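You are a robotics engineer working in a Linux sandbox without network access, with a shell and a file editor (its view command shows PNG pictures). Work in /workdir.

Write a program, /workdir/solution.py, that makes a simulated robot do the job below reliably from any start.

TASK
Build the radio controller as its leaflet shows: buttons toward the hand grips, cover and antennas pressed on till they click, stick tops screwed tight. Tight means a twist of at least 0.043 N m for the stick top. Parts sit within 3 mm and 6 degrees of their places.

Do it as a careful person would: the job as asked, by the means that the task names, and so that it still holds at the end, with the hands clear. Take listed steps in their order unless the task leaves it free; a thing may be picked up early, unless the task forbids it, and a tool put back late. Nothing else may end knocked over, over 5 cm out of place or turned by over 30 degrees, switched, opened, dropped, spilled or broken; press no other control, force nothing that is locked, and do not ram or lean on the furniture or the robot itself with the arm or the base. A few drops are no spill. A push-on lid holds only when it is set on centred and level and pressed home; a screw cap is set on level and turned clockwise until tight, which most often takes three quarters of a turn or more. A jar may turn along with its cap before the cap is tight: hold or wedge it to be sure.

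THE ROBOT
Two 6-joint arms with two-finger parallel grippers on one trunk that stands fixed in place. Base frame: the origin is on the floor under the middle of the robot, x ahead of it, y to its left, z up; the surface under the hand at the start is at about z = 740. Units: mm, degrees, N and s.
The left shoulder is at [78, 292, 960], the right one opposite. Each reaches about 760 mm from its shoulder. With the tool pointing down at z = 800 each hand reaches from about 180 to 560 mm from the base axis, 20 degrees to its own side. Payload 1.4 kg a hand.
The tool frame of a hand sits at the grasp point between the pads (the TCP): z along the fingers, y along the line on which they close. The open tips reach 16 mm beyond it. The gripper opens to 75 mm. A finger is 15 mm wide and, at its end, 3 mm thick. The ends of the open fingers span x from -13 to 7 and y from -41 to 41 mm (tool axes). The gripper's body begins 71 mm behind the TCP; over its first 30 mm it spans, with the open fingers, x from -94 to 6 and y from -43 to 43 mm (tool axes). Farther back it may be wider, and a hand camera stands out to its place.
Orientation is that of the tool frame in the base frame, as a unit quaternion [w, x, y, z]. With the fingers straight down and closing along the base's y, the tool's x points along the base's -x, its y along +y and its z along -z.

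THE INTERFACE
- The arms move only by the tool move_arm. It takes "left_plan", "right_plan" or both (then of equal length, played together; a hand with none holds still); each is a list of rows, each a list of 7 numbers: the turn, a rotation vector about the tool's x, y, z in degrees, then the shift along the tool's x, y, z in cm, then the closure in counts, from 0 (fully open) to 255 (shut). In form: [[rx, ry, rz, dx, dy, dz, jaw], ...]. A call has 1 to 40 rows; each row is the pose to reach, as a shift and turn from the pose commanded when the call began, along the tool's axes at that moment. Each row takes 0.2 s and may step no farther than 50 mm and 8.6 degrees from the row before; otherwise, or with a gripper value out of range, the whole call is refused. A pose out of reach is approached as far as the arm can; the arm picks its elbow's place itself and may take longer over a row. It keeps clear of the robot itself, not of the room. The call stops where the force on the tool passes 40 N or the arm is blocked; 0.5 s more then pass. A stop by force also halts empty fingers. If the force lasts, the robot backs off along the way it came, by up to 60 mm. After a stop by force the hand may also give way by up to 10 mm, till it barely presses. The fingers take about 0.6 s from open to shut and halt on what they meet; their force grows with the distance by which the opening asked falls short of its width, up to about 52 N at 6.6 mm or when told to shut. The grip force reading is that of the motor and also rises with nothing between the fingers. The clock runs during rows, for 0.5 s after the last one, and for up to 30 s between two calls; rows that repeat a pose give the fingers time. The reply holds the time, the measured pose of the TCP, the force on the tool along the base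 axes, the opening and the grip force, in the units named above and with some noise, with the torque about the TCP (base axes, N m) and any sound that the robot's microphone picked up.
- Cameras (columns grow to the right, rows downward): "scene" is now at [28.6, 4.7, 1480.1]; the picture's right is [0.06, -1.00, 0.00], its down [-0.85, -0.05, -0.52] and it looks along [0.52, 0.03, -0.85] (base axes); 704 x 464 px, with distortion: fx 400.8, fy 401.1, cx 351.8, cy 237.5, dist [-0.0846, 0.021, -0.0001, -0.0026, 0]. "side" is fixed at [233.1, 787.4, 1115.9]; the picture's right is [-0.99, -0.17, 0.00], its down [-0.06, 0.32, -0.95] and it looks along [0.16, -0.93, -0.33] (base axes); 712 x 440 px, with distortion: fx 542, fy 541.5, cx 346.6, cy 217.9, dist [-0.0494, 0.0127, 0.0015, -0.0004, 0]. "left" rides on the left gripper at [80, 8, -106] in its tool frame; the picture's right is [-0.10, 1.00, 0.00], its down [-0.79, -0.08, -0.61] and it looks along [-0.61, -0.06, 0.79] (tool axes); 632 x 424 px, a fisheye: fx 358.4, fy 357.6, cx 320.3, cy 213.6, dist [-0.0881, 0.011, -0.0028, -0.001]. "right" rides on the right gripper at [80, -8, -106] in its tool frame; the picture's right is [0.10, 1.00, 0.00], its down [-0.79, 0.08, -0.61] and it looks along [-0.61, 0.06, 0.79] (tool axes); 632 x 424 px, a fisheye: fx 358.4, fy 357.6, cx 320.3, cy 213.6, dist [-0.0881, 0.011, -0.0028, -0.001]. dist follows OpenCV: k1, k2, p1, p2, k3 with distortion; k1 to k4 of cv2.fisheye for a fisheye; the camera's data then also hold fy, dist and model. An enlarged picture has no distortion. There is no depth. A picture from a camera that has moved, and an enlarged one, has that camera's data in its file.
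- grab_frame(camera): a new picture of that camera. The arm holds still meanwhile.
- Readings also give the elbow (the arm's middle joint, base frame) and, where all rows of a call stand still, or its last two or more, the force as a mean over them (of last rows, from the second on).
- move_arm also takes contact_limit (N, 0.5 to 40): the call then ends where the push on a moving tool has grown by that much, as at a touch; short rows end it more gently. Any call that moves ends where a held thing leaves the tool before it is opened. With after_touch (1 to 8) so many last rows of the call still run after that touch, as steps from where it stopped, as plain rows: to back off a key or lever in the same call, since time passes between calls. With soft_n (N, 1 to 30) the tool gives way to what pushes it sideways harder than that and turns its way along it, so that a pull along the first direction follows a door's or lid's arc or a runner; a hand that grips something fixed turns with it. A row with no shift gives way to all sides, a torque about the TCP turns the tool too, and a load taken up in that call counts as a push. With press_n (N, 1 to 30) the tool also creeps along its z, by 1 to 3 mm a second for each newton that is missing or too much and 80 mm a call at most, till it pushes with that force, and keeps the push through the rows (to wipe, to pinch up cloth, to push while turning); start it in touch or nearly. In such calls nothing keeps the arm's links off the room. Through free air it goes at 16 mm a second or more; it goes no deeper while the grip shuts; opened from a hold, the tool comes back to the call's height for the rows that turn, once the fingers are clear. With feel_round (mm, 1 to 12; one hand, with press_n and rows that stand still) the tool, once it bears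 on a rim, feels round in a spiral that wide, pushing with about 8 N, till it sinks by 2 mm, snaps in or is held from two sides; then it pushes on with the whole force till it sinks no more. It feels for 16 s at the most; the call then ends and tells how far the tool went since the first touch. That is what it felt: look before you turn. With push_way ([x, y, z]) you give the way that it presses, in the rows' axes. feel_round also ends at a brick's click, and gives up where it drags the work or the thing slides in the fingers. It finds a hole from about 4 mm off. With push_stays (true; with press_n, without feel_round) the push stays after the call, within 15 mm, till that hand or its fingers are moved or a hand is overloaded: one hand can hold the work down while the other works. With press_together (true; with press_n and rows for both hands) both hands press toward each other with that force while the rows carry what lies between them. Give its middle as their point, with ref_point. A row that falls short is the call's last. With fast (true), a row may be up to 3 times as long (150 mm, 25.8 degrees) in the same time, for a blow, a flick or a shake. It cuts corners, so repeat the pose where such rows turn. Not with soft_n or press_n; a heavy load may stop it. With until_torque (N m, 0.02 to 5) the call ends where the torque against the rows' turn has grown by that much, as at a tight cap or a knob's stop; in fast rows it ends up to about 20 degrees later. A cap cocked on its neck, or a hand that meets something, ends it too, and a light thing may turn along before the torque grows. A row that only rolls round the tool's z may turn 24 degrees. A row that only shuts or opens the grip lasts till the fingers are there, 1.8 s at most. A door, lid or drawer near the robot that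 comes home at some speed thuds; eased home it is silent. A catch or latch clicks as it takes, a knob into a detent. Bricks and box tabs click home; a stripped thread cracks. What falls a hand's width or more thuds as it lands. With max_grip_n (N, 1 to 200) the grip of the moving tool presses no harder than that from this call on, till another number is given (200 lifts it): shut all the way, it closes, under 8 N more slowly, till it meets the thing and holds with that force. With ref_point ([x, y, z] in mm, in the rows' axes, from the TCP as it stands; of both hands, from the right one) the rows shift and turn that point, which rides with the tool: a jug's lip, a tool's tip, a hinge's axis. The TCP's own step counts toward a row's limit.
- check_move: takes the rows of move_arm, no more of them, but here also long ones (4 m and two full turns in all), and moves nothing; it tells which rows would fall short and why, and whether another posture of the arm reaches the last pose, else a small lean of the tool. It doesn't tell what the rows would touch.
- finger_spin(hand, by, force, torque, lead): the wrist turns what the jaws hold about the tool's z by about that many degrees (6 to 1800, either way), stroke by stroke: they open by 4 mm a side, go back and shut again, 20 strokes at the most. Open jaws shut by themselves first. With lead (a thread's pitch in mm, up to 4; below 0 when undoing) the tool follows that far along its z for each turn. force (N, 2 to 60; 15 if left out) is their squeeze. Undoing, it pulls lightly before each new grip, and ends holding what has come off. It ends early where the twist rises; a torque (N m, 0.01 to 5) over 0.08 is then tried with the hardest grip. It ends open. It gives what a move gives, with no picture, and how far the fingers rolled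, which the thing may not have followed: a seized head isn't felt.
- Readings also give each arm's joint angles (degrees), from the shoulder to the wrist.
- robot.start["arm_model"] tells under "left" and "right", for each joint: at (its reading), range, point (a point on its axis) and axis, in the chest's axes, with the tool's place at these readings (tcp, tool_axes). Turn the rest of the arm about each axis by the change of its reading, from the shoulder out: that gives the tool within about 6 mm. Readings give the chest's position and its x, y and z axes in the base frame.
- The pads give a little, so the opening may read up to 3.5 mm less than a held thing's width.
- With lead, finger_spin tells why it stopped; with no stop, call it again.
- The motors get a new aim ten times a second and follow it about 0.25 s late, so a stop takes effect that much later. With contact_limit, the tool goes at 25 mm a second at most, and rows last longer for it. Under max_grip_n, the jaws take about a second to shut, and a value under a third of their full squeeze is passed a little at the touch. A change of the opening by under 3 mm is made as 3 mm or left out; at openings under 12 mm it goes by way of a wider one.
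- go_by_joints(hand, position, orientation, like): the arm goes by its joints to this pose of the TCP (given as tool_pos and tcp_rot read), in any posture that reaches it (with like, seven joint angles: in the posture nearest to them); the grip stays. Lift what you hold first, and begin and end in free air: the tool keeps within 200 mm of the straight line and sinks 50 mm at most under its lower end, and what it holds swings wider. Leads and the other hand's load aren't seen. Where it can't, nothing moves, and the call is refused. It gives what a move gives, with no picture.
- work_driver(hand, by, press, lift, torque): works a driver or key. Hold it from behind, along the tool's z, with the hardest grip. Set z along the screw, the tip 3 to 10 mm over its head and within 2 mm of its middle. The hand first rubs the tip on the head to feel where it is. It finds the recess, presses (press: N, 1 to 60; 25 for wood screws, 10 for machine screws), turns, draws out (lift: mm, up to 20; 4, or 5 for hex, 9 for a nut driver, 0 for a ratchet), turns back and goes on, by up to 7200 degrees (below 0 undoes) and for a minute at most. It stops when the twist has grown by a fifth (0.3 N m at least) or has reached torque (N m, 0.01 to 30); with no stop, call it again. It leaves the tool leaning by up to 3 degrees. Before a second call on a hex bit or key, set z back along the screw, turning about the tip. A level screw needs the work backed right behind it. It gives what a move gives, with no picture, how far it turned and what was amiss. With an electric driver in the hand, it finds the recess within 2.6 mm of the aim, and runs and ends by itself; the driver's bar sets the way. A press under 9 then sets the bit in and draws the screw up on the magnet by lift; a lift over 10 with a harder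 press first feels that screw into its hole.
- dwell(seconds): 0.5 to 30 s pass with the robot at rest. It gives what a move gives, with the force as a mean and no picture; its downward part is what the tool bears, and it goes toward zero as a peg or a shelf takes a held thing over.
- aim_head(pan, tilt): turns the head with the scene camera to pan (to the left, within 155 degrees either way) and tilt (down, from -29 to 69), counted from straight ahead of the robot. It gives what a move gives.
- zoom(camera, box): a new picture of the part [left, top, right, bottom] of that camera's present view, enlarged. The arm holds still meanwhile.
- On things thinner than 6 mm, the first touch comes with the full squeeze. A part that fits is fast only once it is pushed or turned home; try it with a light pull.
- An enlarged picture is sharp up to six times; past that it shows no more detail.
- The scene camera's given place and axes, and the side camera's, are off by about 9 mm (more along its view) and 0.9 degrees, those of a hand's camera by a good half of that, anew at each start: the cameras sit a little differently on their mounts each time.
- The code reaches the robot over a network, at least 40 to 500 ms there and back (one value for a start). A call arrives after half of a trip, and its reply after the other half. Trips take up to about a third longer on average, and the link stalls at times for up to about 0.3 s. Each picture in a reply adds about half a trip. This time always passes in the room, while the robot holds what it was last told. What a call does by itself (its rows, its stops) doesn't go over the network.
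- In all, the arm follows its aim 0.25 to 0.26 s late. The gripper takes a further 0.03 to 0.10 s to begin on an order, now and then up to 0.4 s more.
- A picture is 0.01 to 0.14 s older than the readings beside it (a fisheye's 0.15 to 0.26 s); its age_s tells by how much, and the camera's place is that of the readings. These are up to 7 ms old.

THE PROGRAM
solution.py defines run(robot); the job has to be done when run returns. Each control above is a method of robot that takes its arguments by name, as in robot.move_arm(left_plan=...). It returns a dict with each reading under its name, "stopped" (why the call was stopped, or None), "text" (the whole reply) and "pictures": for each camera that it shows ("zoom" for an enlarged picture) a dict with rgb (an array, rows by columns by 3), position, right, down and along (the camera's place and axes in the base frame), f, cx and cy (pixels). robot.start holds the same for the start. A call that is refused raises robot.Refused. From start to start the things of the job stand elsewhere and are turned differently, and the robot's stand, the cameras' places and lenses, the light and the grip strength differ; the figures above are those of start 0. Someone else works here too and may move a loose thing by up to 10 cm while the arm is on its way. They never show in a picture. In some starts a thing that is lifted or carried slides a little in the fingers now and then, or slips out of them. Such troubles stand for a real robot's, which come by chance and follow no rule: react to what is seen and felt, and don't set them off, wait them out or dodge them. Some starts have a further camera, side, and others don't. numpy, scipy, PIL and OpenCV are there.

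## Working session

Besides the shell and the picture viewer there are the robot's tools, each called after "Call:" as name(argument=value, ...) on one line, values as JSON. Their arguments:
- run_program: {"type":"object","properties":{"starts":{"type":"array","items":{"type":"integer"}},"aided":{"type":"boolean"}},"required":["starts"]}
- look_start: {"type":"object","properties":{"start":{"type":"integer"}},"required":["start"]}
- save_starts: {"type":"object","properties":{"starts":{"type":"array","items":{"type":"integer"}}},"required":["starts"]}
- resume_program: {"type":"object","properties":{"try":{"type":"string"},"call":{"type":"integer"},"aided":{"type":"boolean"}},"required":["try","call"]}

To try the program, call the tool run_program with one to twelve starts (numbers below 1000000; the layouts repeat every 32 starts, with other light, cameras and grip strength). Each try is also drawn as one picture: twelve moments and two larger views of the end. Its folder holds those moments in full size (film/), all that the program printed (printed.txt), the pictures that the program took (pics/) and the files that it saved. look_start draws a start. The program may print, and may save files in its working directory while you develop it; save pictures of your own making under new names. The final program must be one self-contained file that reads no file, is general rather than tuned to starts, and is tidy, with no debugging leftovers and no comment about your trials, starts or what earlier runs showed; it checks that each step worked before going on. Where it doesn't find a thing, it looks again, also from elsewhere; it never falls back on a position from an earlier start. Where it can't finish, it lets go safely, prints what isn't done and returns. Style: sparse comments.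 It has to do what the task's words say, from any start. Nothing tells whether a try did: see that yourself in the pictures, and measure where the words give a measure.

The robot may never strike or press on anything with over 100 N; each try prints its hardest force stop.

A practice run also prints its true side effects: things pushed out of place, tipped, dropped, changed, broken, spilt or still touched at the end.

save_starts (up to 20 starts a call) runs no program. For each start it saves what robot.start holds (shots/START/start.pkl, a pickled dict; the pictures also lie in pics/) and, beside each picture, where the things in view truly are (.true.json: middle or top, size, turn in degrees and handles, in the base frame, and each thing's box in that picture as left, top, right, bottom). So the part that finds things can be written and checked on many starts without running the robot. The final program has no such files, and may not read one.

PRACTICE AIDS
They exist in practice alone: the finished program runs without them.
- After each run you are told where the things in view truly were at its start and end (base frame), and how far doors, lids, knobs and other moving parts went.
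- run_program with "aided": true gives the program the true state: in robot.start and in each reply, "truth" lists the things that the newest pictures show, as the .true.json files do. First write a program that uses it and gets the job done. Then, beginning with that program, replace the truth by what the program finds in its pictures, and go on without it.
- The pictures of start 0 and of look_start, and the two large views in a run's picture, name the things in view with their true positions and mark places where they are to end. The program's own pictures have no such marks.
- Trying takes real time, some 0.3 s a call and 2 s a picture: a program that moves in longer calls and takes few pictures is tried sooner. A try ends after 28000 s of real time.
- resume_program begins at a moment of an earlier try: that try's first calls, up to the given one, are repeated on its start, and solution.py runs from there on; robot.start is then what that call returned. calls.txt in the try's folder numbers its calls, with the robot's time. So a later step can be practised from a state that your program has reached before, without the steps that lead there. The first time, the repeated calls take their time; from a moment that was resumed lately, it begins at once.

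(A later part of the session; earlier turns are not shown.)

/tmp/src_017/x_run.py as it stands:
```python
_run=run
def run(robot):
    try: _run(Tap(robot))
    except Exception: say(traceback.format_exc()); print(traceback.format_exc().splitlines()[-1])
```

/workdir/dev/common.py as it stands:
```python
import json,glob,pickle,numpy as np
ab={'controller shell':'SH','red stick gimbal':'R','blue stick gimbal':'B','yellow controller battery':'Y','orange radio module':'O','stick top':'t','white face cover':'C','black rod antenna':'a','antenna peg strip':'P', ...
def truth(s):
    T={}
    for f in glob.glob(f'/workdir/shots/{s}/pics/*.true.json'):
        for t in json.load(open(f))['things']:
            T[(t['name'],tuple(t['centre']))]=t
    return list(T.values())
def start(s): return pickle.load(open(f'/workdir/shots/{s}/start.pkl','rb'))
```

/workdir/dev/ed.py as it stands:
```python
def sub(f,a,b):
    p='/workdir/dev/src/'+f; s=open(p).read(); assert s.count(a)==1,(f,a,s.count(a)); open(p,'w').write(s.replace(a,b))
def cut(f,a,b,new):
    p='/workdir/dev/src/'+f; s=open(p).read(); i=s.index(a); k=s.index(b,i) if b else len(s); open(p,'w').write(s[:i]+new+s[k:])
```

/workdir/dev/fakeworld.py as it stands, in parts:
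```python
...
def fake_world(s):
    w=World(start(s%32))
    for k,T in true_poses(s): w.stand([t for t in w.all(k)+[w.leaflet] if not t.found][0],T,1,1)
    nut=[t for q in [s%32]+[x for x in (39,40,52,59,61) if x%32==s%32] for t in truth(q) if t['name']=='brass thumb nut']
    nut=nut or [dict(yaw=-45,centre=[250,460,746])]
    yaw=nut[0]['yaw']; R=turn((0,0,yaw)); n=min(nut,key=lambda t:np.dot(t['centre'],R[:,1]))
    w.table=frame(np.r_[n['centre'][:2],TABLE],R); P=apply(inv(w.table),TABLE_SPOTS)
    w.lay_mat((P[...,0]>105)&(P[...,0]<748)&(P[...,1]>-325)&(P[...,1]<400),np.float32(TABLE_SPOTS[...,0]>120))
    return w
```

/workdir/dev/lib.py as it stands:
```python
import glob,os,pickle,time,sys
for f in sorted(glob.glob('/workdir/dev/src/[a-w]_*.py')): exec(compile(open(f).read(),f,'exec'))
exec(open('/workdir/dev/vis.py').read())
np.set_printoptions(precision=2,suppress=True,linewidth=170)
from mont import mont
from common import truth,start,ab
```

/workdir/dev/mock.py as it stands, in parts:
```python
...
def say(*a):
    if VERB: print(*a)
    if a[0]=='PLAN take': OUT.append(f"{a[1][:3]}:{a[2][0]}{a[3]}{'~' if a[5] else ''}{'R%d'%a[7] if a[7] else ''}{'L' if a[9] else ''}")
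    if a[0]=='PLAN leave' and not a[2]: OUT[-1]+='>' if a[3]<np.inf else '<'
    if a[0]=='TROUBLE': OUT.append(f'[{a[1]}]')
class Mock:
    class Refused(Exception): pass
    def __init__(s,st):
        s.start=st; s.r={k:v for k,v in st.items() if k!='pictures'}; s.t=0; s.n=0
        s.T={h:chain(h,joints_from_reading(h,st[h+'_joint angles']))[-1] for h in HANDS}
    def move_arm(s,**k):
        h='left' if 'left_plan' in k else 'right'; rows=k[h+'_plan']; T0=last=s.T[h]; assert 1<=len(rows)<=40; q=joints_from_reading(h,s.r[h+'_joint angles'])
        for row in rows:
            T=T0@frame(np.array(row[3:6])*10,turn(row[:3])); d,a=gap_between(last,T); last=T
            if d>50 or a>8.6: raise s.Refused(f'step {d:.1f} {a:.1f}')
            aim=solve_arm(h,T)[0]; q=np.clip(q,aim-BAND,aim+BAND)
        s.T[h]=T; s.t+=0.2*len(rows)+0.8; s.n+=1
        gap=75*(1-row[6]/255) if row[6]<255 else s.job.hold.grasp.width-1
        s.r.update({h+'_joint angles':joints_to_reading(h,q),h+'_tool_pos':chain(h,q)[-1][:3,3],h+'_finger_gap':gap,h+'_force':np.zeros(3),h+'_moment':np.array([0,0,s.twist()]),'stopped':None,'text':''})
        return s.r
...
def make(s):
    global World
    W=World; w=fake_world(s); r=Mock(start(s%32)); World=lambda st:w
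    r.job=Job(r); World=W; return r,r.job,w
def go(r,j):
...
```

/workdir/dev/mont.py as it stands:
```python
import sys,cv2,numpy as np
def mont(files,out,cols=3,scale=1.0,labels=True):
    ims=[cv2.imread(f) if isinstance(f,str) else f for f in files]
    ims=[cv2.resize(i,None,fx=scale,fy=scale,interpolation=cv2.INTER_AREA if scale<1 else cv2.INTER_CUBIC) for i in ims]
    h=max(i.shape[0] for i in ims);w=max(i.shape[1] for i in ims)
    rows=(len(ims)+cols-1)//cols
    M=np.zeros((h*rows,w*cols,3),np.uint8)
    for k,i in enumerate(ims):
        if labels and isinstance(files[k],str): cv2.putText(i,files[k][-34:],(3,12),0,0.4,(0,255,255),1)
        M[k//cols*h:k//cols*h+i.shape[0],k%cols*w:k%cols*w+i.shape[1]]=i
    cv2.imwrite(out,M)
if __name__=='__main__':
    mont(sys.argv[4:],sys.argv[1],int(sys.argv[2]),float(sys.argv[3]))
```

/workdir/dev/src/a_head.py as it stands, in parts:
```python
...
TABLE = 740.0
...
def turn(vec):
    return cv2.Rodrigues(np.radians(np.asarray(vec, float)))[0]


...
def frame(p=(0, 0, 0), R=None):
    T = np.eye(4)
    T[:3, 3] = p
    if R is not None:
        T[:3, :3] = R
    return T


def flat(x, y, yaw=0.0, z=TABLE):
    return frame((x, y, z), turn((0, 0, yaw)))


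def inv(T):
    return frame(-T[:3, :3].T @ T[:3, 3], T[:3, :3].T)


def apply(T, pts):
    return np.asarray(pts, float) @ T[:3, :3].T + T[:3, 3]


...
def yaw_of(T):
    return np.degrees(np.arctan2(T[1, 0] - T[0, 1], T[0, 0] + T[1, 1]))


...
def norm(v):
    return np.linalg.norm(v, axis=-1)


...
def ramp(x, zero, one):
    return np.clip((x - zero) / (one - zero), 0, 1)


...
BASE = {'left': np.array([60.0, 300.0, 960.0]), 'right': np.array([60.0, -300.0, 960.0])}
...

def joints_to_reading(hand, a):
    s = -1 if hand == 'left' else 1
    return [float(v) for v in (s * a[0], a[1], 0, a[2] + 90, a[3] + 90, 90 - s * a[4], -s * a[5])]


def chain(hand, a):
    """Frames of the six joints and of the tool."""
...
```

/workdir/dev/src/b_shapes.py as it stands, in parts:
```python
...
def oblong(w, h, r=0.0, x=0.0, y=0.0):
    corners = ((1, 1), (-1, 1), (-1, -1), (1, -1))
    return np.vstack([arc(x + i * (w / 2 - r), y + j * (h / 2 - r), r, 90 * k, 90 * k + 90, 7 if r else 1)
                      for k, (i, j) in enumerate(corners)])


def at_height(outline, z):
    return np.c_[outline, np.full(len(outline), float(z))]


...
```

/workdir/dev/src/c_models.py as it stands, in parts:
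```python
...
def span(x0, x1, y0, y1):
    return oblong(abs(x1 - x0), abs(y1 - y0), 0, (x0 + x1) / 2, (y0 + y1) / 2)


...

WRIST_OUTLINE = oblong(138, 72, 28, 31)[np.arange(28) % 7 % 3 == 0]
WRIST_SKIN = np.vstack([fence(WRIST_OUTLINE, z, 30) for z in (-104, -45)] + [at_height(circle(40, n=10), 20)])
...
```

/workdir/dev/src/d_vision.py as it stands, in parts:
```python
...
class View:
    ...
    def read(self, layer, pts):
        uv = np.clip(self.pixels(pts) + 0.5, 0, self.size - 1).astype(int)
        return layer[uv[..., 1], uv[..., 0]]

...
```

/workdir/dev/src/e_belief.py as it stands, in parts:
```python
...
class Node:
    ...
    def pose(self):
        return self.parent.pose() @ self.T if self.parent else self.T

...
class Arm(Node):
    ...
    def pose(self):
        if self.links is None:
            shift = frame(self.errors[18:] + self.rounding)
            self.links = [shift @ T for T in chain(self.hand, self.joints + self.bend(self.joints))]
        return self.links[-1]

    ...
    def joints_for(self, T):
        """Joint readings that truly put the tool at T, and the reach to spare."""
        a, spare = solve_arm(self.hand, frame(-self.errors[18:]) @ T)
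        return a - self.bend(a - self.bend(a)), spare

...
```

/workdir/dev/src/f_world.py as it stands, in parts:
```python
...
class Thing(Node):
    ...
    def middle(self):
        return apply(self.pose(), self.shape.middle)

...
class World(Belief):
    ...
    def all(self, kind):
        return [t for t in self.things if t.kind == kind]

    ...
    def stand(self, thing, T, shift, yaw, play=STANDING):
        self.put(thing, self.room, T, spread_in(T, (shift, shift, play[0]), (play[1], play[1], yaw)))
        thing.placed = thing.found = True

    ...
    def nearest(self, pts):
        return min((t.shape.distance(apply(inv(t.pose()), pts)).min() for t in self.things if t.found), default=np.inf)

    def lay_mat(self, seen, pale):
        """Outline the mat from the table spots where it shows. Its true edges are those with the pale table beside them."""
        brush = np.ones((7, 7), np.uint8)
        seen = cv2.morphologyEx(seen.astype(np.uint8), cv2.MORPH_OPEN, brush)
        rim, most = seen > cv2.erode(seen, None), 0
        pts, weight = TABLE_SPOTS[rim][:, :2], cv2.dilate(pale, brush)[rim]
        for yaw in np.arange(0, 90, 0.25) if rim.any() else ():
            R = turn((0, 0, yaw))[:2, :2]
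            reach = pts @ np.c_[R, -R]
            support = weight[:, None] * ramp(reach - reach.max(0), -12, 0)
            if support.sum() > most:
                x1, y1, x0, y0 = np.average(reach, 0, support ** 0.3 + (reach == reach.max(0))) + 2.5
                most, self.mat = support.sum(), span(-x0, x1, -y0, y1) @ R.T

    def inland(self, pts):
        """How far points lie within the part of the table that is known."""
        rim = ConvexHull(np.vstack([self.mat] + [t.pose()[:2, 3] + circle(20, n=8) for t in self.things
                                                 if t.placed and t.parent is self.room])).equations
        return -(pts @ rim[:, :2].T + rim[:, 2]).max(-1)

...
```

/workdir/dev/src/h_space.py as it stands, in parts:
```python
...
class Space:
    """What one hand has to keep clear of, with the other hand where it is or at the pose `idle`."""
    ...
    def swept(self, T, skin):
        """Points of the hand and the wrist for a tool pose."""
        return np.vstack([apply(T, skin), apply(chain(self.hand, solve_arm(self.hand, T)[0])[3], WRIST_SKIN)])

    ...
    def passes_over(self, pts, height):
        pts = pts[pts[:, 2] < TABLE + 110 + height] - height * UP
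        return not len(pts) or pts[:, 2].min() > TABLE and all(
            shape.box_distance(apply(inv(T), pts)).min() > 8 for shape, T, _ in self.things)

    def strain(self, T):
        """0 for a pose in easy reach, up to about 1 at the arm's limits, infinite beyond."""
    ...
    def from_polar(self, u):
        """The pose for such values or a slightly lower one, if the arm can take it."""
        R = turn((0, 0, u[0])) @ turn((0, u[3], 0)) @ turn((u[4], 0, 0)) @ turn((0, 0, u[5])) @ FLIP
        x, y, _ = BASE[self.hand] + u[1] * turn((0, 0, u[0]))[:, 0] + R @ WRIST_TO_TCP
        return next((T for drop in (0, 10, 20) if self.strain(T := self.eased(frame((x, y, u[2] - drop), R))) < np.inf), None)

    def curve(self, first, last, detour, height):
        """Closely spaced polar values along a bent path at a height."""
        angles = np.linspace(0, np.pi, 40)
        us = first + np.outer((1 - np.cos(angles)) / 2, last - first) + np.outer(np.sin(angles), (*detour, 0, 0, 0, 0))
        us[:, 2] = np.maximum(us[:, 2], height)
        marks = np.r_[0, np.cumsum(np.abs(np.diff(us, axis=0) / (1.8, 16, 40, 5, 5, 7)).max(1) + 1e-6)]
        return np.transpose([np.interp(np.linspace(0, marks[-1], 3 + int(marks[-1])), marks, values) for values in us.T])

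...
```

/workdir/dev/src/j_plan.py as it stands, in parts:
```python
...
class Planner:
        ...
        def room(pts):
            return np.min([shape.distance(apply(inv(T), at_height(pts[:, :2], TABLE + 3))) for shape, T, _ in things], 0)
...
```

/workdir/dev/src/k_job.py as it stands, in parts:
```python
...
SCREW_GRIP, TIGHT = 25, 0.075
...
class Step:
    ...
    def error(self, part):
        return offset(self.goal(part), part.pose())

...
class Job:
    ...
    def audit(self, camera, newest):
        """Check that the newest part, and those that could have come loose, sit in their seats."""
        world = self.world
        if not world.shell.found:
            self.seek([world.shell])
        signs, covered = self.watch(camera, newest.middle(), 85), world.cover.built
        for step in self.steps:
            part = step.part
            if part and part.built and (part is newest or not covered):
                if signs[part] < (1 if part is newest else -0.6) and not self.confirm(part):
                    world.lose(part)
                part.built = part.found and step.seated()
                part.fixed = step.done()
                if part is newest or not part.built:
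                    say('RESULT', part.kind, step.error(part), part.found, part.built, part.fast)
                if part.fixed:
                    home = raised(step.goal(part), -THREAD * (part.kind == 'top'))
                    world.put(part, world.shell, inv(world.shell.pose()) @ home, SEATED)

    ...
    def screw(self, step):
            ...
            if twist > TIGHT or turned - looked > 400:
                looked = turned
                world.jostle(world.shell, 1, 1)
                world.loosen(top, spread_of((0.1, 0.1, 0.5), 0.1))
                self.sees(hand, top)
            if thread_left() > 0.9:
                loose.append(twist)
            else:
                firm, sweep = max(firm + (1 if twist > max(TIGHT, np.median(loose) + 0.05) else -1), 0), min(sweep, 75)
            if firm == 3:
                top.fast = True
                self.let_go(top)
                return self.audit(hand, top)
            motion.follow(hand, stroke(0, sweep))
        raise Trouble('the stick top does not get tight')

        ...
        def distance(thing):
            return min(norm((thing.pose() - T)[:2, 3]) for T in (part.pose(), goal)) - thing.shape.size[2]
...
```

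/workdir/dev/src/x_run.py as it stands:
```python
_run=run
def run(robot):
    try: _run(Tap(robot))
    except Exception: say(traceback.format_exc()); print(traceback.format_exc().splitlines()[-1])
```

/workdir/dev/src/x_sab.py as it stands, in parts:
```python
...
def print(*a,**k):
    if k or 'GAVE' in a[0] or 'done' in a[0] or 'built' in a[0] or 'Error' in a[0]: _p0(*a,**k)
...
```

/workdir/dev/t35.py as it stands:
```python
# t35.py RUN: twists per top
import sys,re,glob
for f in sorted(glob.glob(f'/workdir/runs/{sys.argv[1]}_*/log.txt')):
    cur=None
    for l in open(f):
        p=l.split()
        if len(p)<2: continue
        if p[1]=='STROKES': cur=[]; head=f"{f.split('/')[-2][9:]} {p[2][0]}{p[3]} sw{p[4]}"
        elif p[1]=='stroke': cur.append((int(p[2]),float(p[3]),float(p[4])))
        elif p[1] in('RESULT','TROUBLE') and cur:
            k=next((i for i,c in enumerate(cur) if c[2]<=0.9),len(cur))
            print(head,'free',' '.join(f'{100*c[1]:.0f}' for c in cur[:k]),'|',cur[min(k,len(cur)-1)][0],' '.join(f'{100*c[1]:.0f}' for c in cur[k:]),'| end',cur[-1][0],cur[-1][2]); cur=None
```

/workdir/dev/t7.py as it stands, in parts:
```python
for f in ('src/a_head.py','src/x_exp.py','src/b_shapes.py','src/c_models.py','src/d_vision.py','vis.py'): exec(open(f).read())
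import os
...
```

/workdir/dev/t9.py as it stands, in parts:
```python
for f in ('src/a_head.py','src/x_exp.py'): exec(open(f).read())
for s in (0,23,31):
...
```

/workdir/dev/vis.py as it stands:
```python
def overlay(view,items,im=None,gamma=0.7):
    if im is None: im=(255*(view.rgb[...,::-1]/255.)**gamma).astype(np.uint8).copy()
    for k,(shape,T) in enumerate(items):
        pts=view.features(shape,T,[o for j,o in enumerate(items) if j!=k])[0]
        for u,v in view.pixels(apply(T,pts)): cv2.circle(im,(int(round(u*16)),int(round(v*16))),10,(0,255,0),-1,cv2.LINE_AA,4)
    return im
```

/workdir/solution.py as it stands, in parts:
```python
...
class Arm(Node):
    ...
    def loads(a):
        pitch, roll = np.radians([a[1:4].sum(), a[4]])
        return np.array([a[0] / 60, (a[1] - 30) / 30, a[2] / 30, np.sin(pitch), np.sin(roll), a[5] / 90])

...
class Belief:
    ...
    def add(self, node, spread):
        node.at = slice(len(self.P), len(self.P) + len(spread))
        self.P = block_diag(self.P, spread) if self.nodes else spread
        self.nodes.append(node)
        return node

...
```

```bash
cd /workdir/dev; python - <<'EOF'
from ed import *
cut('f_world.py',"        for yaw in np.arange(0, 90, 0.25)","    def inland(self, pts):",'''        for yaw in np.arange(0, 90, 0.25) if rim.any() else ():
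            R = turn((0, 0, yaw))[:2, :2]
            reach = pts @ np.c_[R, -R]
            x1, y1, x0, y0 = sides = reach.max(0)
            support = weight @ ramp((sides - reach).min(1), 12, 0)
            if support > most:
                most, self.mat = support, span(-x0, x1, -y0, y1) @ R.T

''')
sub('c_models.py',"WRIST_OUTLINE = oblong(138, 72, 28, 31)","WRIST_OUTLINE = oblong(146, 84, 34, 35)")
sub('k_job.py',"""                firm, sweep = max(firm + (1 if twist > max(TIGHT, np.median(loose) + 0.05) else -1), 0), min(sweep, 75)
            if firm == 3:""","""                proof = int(twist / max(TIGHT, np.median(loose) + 0.05))
                firm, sweep = firm + min(proof, 2) if proof > 0 else max(firm - 1, 0), min(sweep, 75)
            if firm >= 3:""")
EOF
sed -i 's/(P\[...,0\]<748)/(P[...,0]<float(os.environ.get("WALL",748)))/' fakeworld.py
export OMP_NUM_THREADS=1 WALL=740; (python mock.py $(seq 0 15) > /tmp/m0.txt 2>&1 &) ; python mock.py $(seq 16 31) > /tmp/m1.txt 2>&1; sleep 20; cat /tmp/m0.txt /tmp/m1.txt | wc -l; cat /tmp/m0.txt /tmp/m1.txt | grep -E "\[|STUCK|Error"
```

```text
32
2 red:l-24~> red:l8 [the left arm has no clear way] red:l23 blu:l-24 bat:r23 mod:l30 cov:l0 top:l0 top:r-12 ant:l0 ant:l23 | 746s sim 18s cpu
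```

```bash
cd /workdir/dev; cat > t36.py <<'EOF'
# why does a route fail: t36.py layout
src=open('mock.py').read().split("if __name__")[0]; exec(src)
np.set_printoptions(precision=1,suppress=True,linewidth=170)
r0=Space.route
def r1(s,goal,skin,gap,laden):
    p=r0(s,goal,skin,gap,laden)
    if p is None:
        ends=s.arm.pose(),goal; first,last=map(s.polar,ends); print('ends',first,last,[s.strain(T) for T in ends],[s.arm.joints_for(T)[0] for T in ends])
        print('tall',[s.room(s.swept(T,skin),s.tall) for T in ends],'things',[s.room(s.swept(T,skin),s.things) for T in ends])
        for h in (800,850,900,950):
            row=[]
            for u in s.curve(first,last,(0,0),h):
                T=s.from_polar(u)
                row.append('x' if T is None else f"{s.room(s.swept(T,skin),s.tall):.0f}/{int(s.passes_over(s.swept(T,skin),9))}")
            print(h,*row)
    return p
Space.route=r1
r,j,w=make(int(sys.argv[1])); print(go(r,j))
EOF
OMP_NUM_THREADS=1 WALL=740 python t36.py 2
```

```text
red:l-24~> red:l8 [the left arm has no clear way] red:l23 blu:l-24 bat:r23 mod:l30 cov:l0 top:l0 top:r-12 ant:l0 ant:l23 | 746s sim 22s cpu
```

```bash
cd /workdir/dev; OMP_NUM_THREADS=1 WALL=740 V=1 python t36.py 2 | grep -A6 "^ends" | cut -c1-250
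```

```text
ends [-35.3 473.3 817.5   3.9 -23.8  80.3] [-46.  463.5 824.7   2.2   7.7 106.1] [np.float64(0.0), np.float64(0.0)] [array([-35.4,  56.5, -24.1, -28.4, -23.5,  79.9]), array([-46.1,  50.1, -22.5, -25.2,   7.9, 105.7])]
tall [30, np.float64(-14.957360978914508)] things [np.float64(20.606697930845826), np.float64(23.693587330239453)]
800 30/0 24/0 16/0 9/1 3/1 -2/1 -7/1 -5/1 -15/1
850 22/1 14/1 6/1 -1/1 -6/1 -11/1 -16/1 -19/1 -22/1
900 6/1 -1/1 -6/1 -11/1 -17/1 -23/1 -27/1 -30/1 -33/1
950 18/1 14/1 18/1 19/1 18/1 17/1 11/1 4/1 -3/1
red gimbal: the left arm has no clear way
```

```bash
cd /workdir/dev; python - <<'EOF'
from ed import *
f='''def joints_to_reading(hand, a):
    s = -1 if hand == 'left' else 1
    return [float(v) for v in (s * a[0], a[1], 0, a[2] + 90, a[3] + 90, 90 - s * a[4], -s * a[5])]


'''
sub('a_head.py',f,'')
s=open('mock.py').read(); open('mock.py','w').write(s.replace("class Mock:",f.rstrip()+"\nclass Mock:",1))
sub('k_job.py',"""                if part is newest or not part.built:
                    say('RESULT', part.kind, step.error(part), part.found, part.built, part.fast)
""","""                say('RESULT' if part is newest or not part.built else 'ok', part.kind, step.error(part), part.found, part.built, part.fast)
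""")
EOF
cat > mk.sh <<'EOF'
#!/bin/bash
# mk.sh [extra files]: concatenates the sources into solution.py; with no extras the say() lines are left out
cd /workdir/dev
if [ $# = 0 ]; then cat src/[a-w]_*.py | grep -v '^ *say(' > ../solution.py; else cat src/[a-w]_*.py "$@" > ../solution.py; fi
python3 -m py_compile ../solution.py && wc -l ../solution.py; rm -rf ../__pycache__
EOF
./mk.sh; cat > unused.py <<'EOF'
import ast,collections,re
src=open('/workdir/solution.py').read(); t=ast.parse(src); loads=collections.Counter(); defs=set()
for n in ast.walk(t):
    if isinstance(n,ast.Name): (loads.update([n.id]) if isinstance(n.ctx,ast.Load) else defs.add(n.id))
    elif isinstance(n,ast.Attribute): (loads.update([n.attr]) if isinstance(n.ctx,ast.Load) else defs.add(n.attr))
    elif isinstance(n,(ast.FunctionDef,ast.ClassDef)): defs.add(n.name)
    elif isinstance(n,ast.alias): defs.add(n.asname or n.name)
print('unused',[d for d in defs if not loads[d]])
for f in ast.walk(t):
    if isinstance(f,ast.FunctionDef):
        L={n.id for n in ast.walk(f) if isinstance(n,ast.Name) and isinstance(n.ctx,ast.Load)}
        S={n.id for n in ast.walk(f) if isinstance(n,ast.Name) and not isinstance(n.ctx,ast.Load)}|{a.arg for a in f.args.args}
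        if S-L-{'_','self'}: print(f.name,S-L-{'_'})
print('long',[(i+1,len(l)) for i,l in enumerate(src.split('\n')) if len(l)>125]); print('say' in src, 'open(' in src)
EOF
python unused.py
```

```text
2261 ../solution.py
unused ['_']
long [(1390, 126), (1617, 129), (1760, 127)]
False False
```

```bash
cd /workdir/dev; cat > t50.py <<'EOF'
exec(open('lib.py').read()); exec(open('fakeworld.py').read())
np.set_printoptions(precision=0,suppress=True,linewidth=170)
D=collections.defaultdict(list); gaps=[]
for L in range(32):
    w=fake_world(L)
    if L==22: continue
    for t in w.things+[w.leaflet]:
        if not t.found: continue
        p=t.middle(); q=apply(inv(w.table),p); T=inv(w.table)@t.pose()
        t.found=False; g=w.nearest(at_height(apply(t.pose(),t.shape.edges[:,:3])[:,:2],TABLE+4)); t.found=True
        D[t.kind].append([q[0],q[1],yaw_of(T),p[0],min(norm((p-b)[:2]) for b in BASE.values()),g])
    print(L,w.table[:2,3],round(yaw_of(w.table)),end='; ')
print()
for k,v in D.items(): v=np.array(v); print(k,'min',v.min(0),'max',v.max(0))
EOF
python t50.py
```

```text
0 [232. 458.] -45; 1 [488. 260.] -90; 2 [161. 529.] -45; 3 [196. 494.] -45; 4 [196. 494.] -45; 5 [267. 423.] -45; 6 [267. 494.] -45; 7 [267. 423.] -45; 8 [488.  60.] -90; 9 [232. 600.] -45; 10 [232. 458.] -45; 11 [232. 529.] -45; 12 [302. 458.] -45; 13 [488. 110.] -90; 14 [267. 423.] -45; 15 [197. 494.] -45; 16 [161. 529.] -45; 17 [232. 529.] -45; 18 [232. 458.] -45; 19 [232. 529.] -45; 20 [232. 458.] -45; 21 [197. 494.] -45; 23 [538. 210.] -90; 24 [267. 494.] -45; 25 [197. 494.] -45; 26 [232. 529.] -45; 27 [303. 387.] -45; 28 [488. 260.] -90; 29 [267. 423.] -45; 30 [267. 423.] -45; 31 [538. 260.] -90; 
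shell min [ 359. -199. -172.  309.  307.   17.] max [445. -58. 176. 523. 541.  25.]
cover min [ 305. -288. -179.  215.  156.   17.] max [ 673. -214.  176.  594.  557.   48.]
red min [ 130. -285. -176.  183.  167.   20.] max [477.  55. 172. 551. 529. 112.]
blue min [ 110. -257. -170.  196.  152.   14.] max [657.  -8. 177. 675. 667.  34.]
battery min [ 175. -306. -167.  182.  181.   14.] max [711.  -8. 168. 703. 710.  80.]
module min [ 263. -323. -176.  214.  186.   20.] max [709.  11. 174. 732. 701.  88.]
strip min [ 533. -229.  -32.  259.  205.   14.] max [635. -21.  26. 720. 696.  15.]
antenna min [ 506. -233.  -32.  255.  197.   -3.] max [659. -18.  26. 744. 715.  -3.]
top min [ 253. -308. -170.  204.  175.   20.] max [727.  14. 180. 721. 717.  94.]
leaflet min [325.   1. -15. 489. 442.  25.] max [519.  72.  13. 631. 618.  50.]
```

```bash
cd /workdir/dev; cat > synth.py <<'EOF'
# kinematic dry run on made-up layouts: synth.py seeds...
src=open('mock.py').read().split("if __name__")[0]; exec(src)
FAR=dict(shell=541,cover=560,red=560,blue=670,battery=710,module=705,strip=696,top=717)
if not os.path.exists('/tmp/pool.pkl'):
    pool=collections.defaultdict(list)
    for L in set(range(32))-{22}:
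        w=fake_world(L)
        for t in w.things:
            if t.found: pool[t.kind].append(apply(inv(w.table),t.middle())[:2])
    pickle.dump(pool,open('/tmp/pool.pkl','wb'))
pool=pickle.load(open('/tmp/pool.pkl','rb'))
def synth(seed):
    rng=np.random.default_rng(seed)
    while True:
        L=int(rng.choice(sorted(set(range(32))-{22}))); r,j,w=make(L)
        for t in w.things: t.found=t.placed=False
        for t in sorted(w.things,key=lambda t:-t.shape.size[0]):
            if t.kind=='antenna': continue
            for _ in range(300):
                q=pool[t.kind][rng.integers(len(pool[t.kind]))]+rng.normal(0,15,2)
                T=w.table@flat(*q,rng.uniform(-30,30) if t.kind=='strip' else rng.uniform(-180,180),0)
                rim=at_height(apply(T,t.shape.edges[:,:3])[:,:2],TABLE+4); Q=apply(inv(w.table),rim); p=T[:3,3]
                if Q[:,0].min()>105 and Q[:,0].max()<737 and Q[:,1].min()>-325 and p[0]>182 and rim[:,0].min()>160 and min(norm((p-b)[:2]) for b in BASE.values())<FAR[t.kind] \
                    and (t.kind!='shell' or p[0]>305) and (t.kind!='strip' or p[0]>255) and w.nearest(rim)>17 and w.leaflet.shape.distance(apply(inv(w.leaflet.pose()),rim)).min()>22: w.stand(t,T,1,1); break
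        for t,x in zip(w.all('antenna'),(-27,27)): w.stand(t,w.strip.pose()@frame((x,0,8)),1,1)
        if all(t.found for t in w.things): return L,r,j,w
if __name__=='__main__':
    for s in map(int,sys.argv[1:]):
        L,r,j,w=synth(s); out=go(r,j); st=j.step
        print(s,'L',L,out,*([st.part.middle().round(),'shell',w.shell.middle().round(),round(yaw_of(w.shell.pose()))] if 'STUCK' in out and st.part else []),flush=True)
EOF
export OMP_NUM_THREADS=1; python synth.py 0; (nohup python synth.py $(seq 1 50) > /tmp/s0.txt 2>&1 &) ; (nohup python synth.py $(seq 51 100) > /tmp/s1.txt 2>&1 &); sleep 500; cat /tmp/s0.txt /tmp/s1.txt | wc -l
```

```text
0 L 27 red:l23 blu:l0 bat:r23> bat:l0 mod:r23 cov:r16> cov:l16 top:r36 top:l23 ant:r45> ant:r-12 ant:r54> ant:l0 | 896s sim 25s cpu
43
```

```bash
sleep 570; cat /tmp/s0.txt /tmp/s1.txt | wc -l
```

```text
95
```

```bash
for i in $(seq 55); do pgrep -f synth.py >/dev/null || break; sleep 10; done; cat /tmp/s0.txt /tmp/s1.txt | wc -l; cat /tmp/s0.txt /tmp/s1.txt | grep -E "\[|STUCK|Error" | cut -c1-400
```

```text
100
9 L 13 red:r-12 blu:r0 ant:r0> bat:r-12 mod:r0 cov:r-20~> [the right arm has no clear way]> cov:r8 top:r0 top:r-24 ant:r0 ant:r0 | 748s sim 34s cpu
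```

```bash
cd /workdir/dev; ./mk.sh src/x_log.py src/x_run.py; cat > chk.sh <<'EOF'
#!/bin/bash
# chk.sh RUN: snaps, odd notes and last twists of each try
for d in /workdir/runs/$1_*; do echo "$(basename $d) snaps $(grep -c 'heard: snap' $d/log.txt) $(grep NOTE $d/log.txt | grep -v "heard: snap'\]" | cut -c1-120 | head -4)"; done
python /workdir/dev/t35.py $1 | sed 's/ free.*| \([0-9]* .*|\)/ \1/'
EOF
chmod +x chk.sh
```

```text
2316 ../solution.py
```

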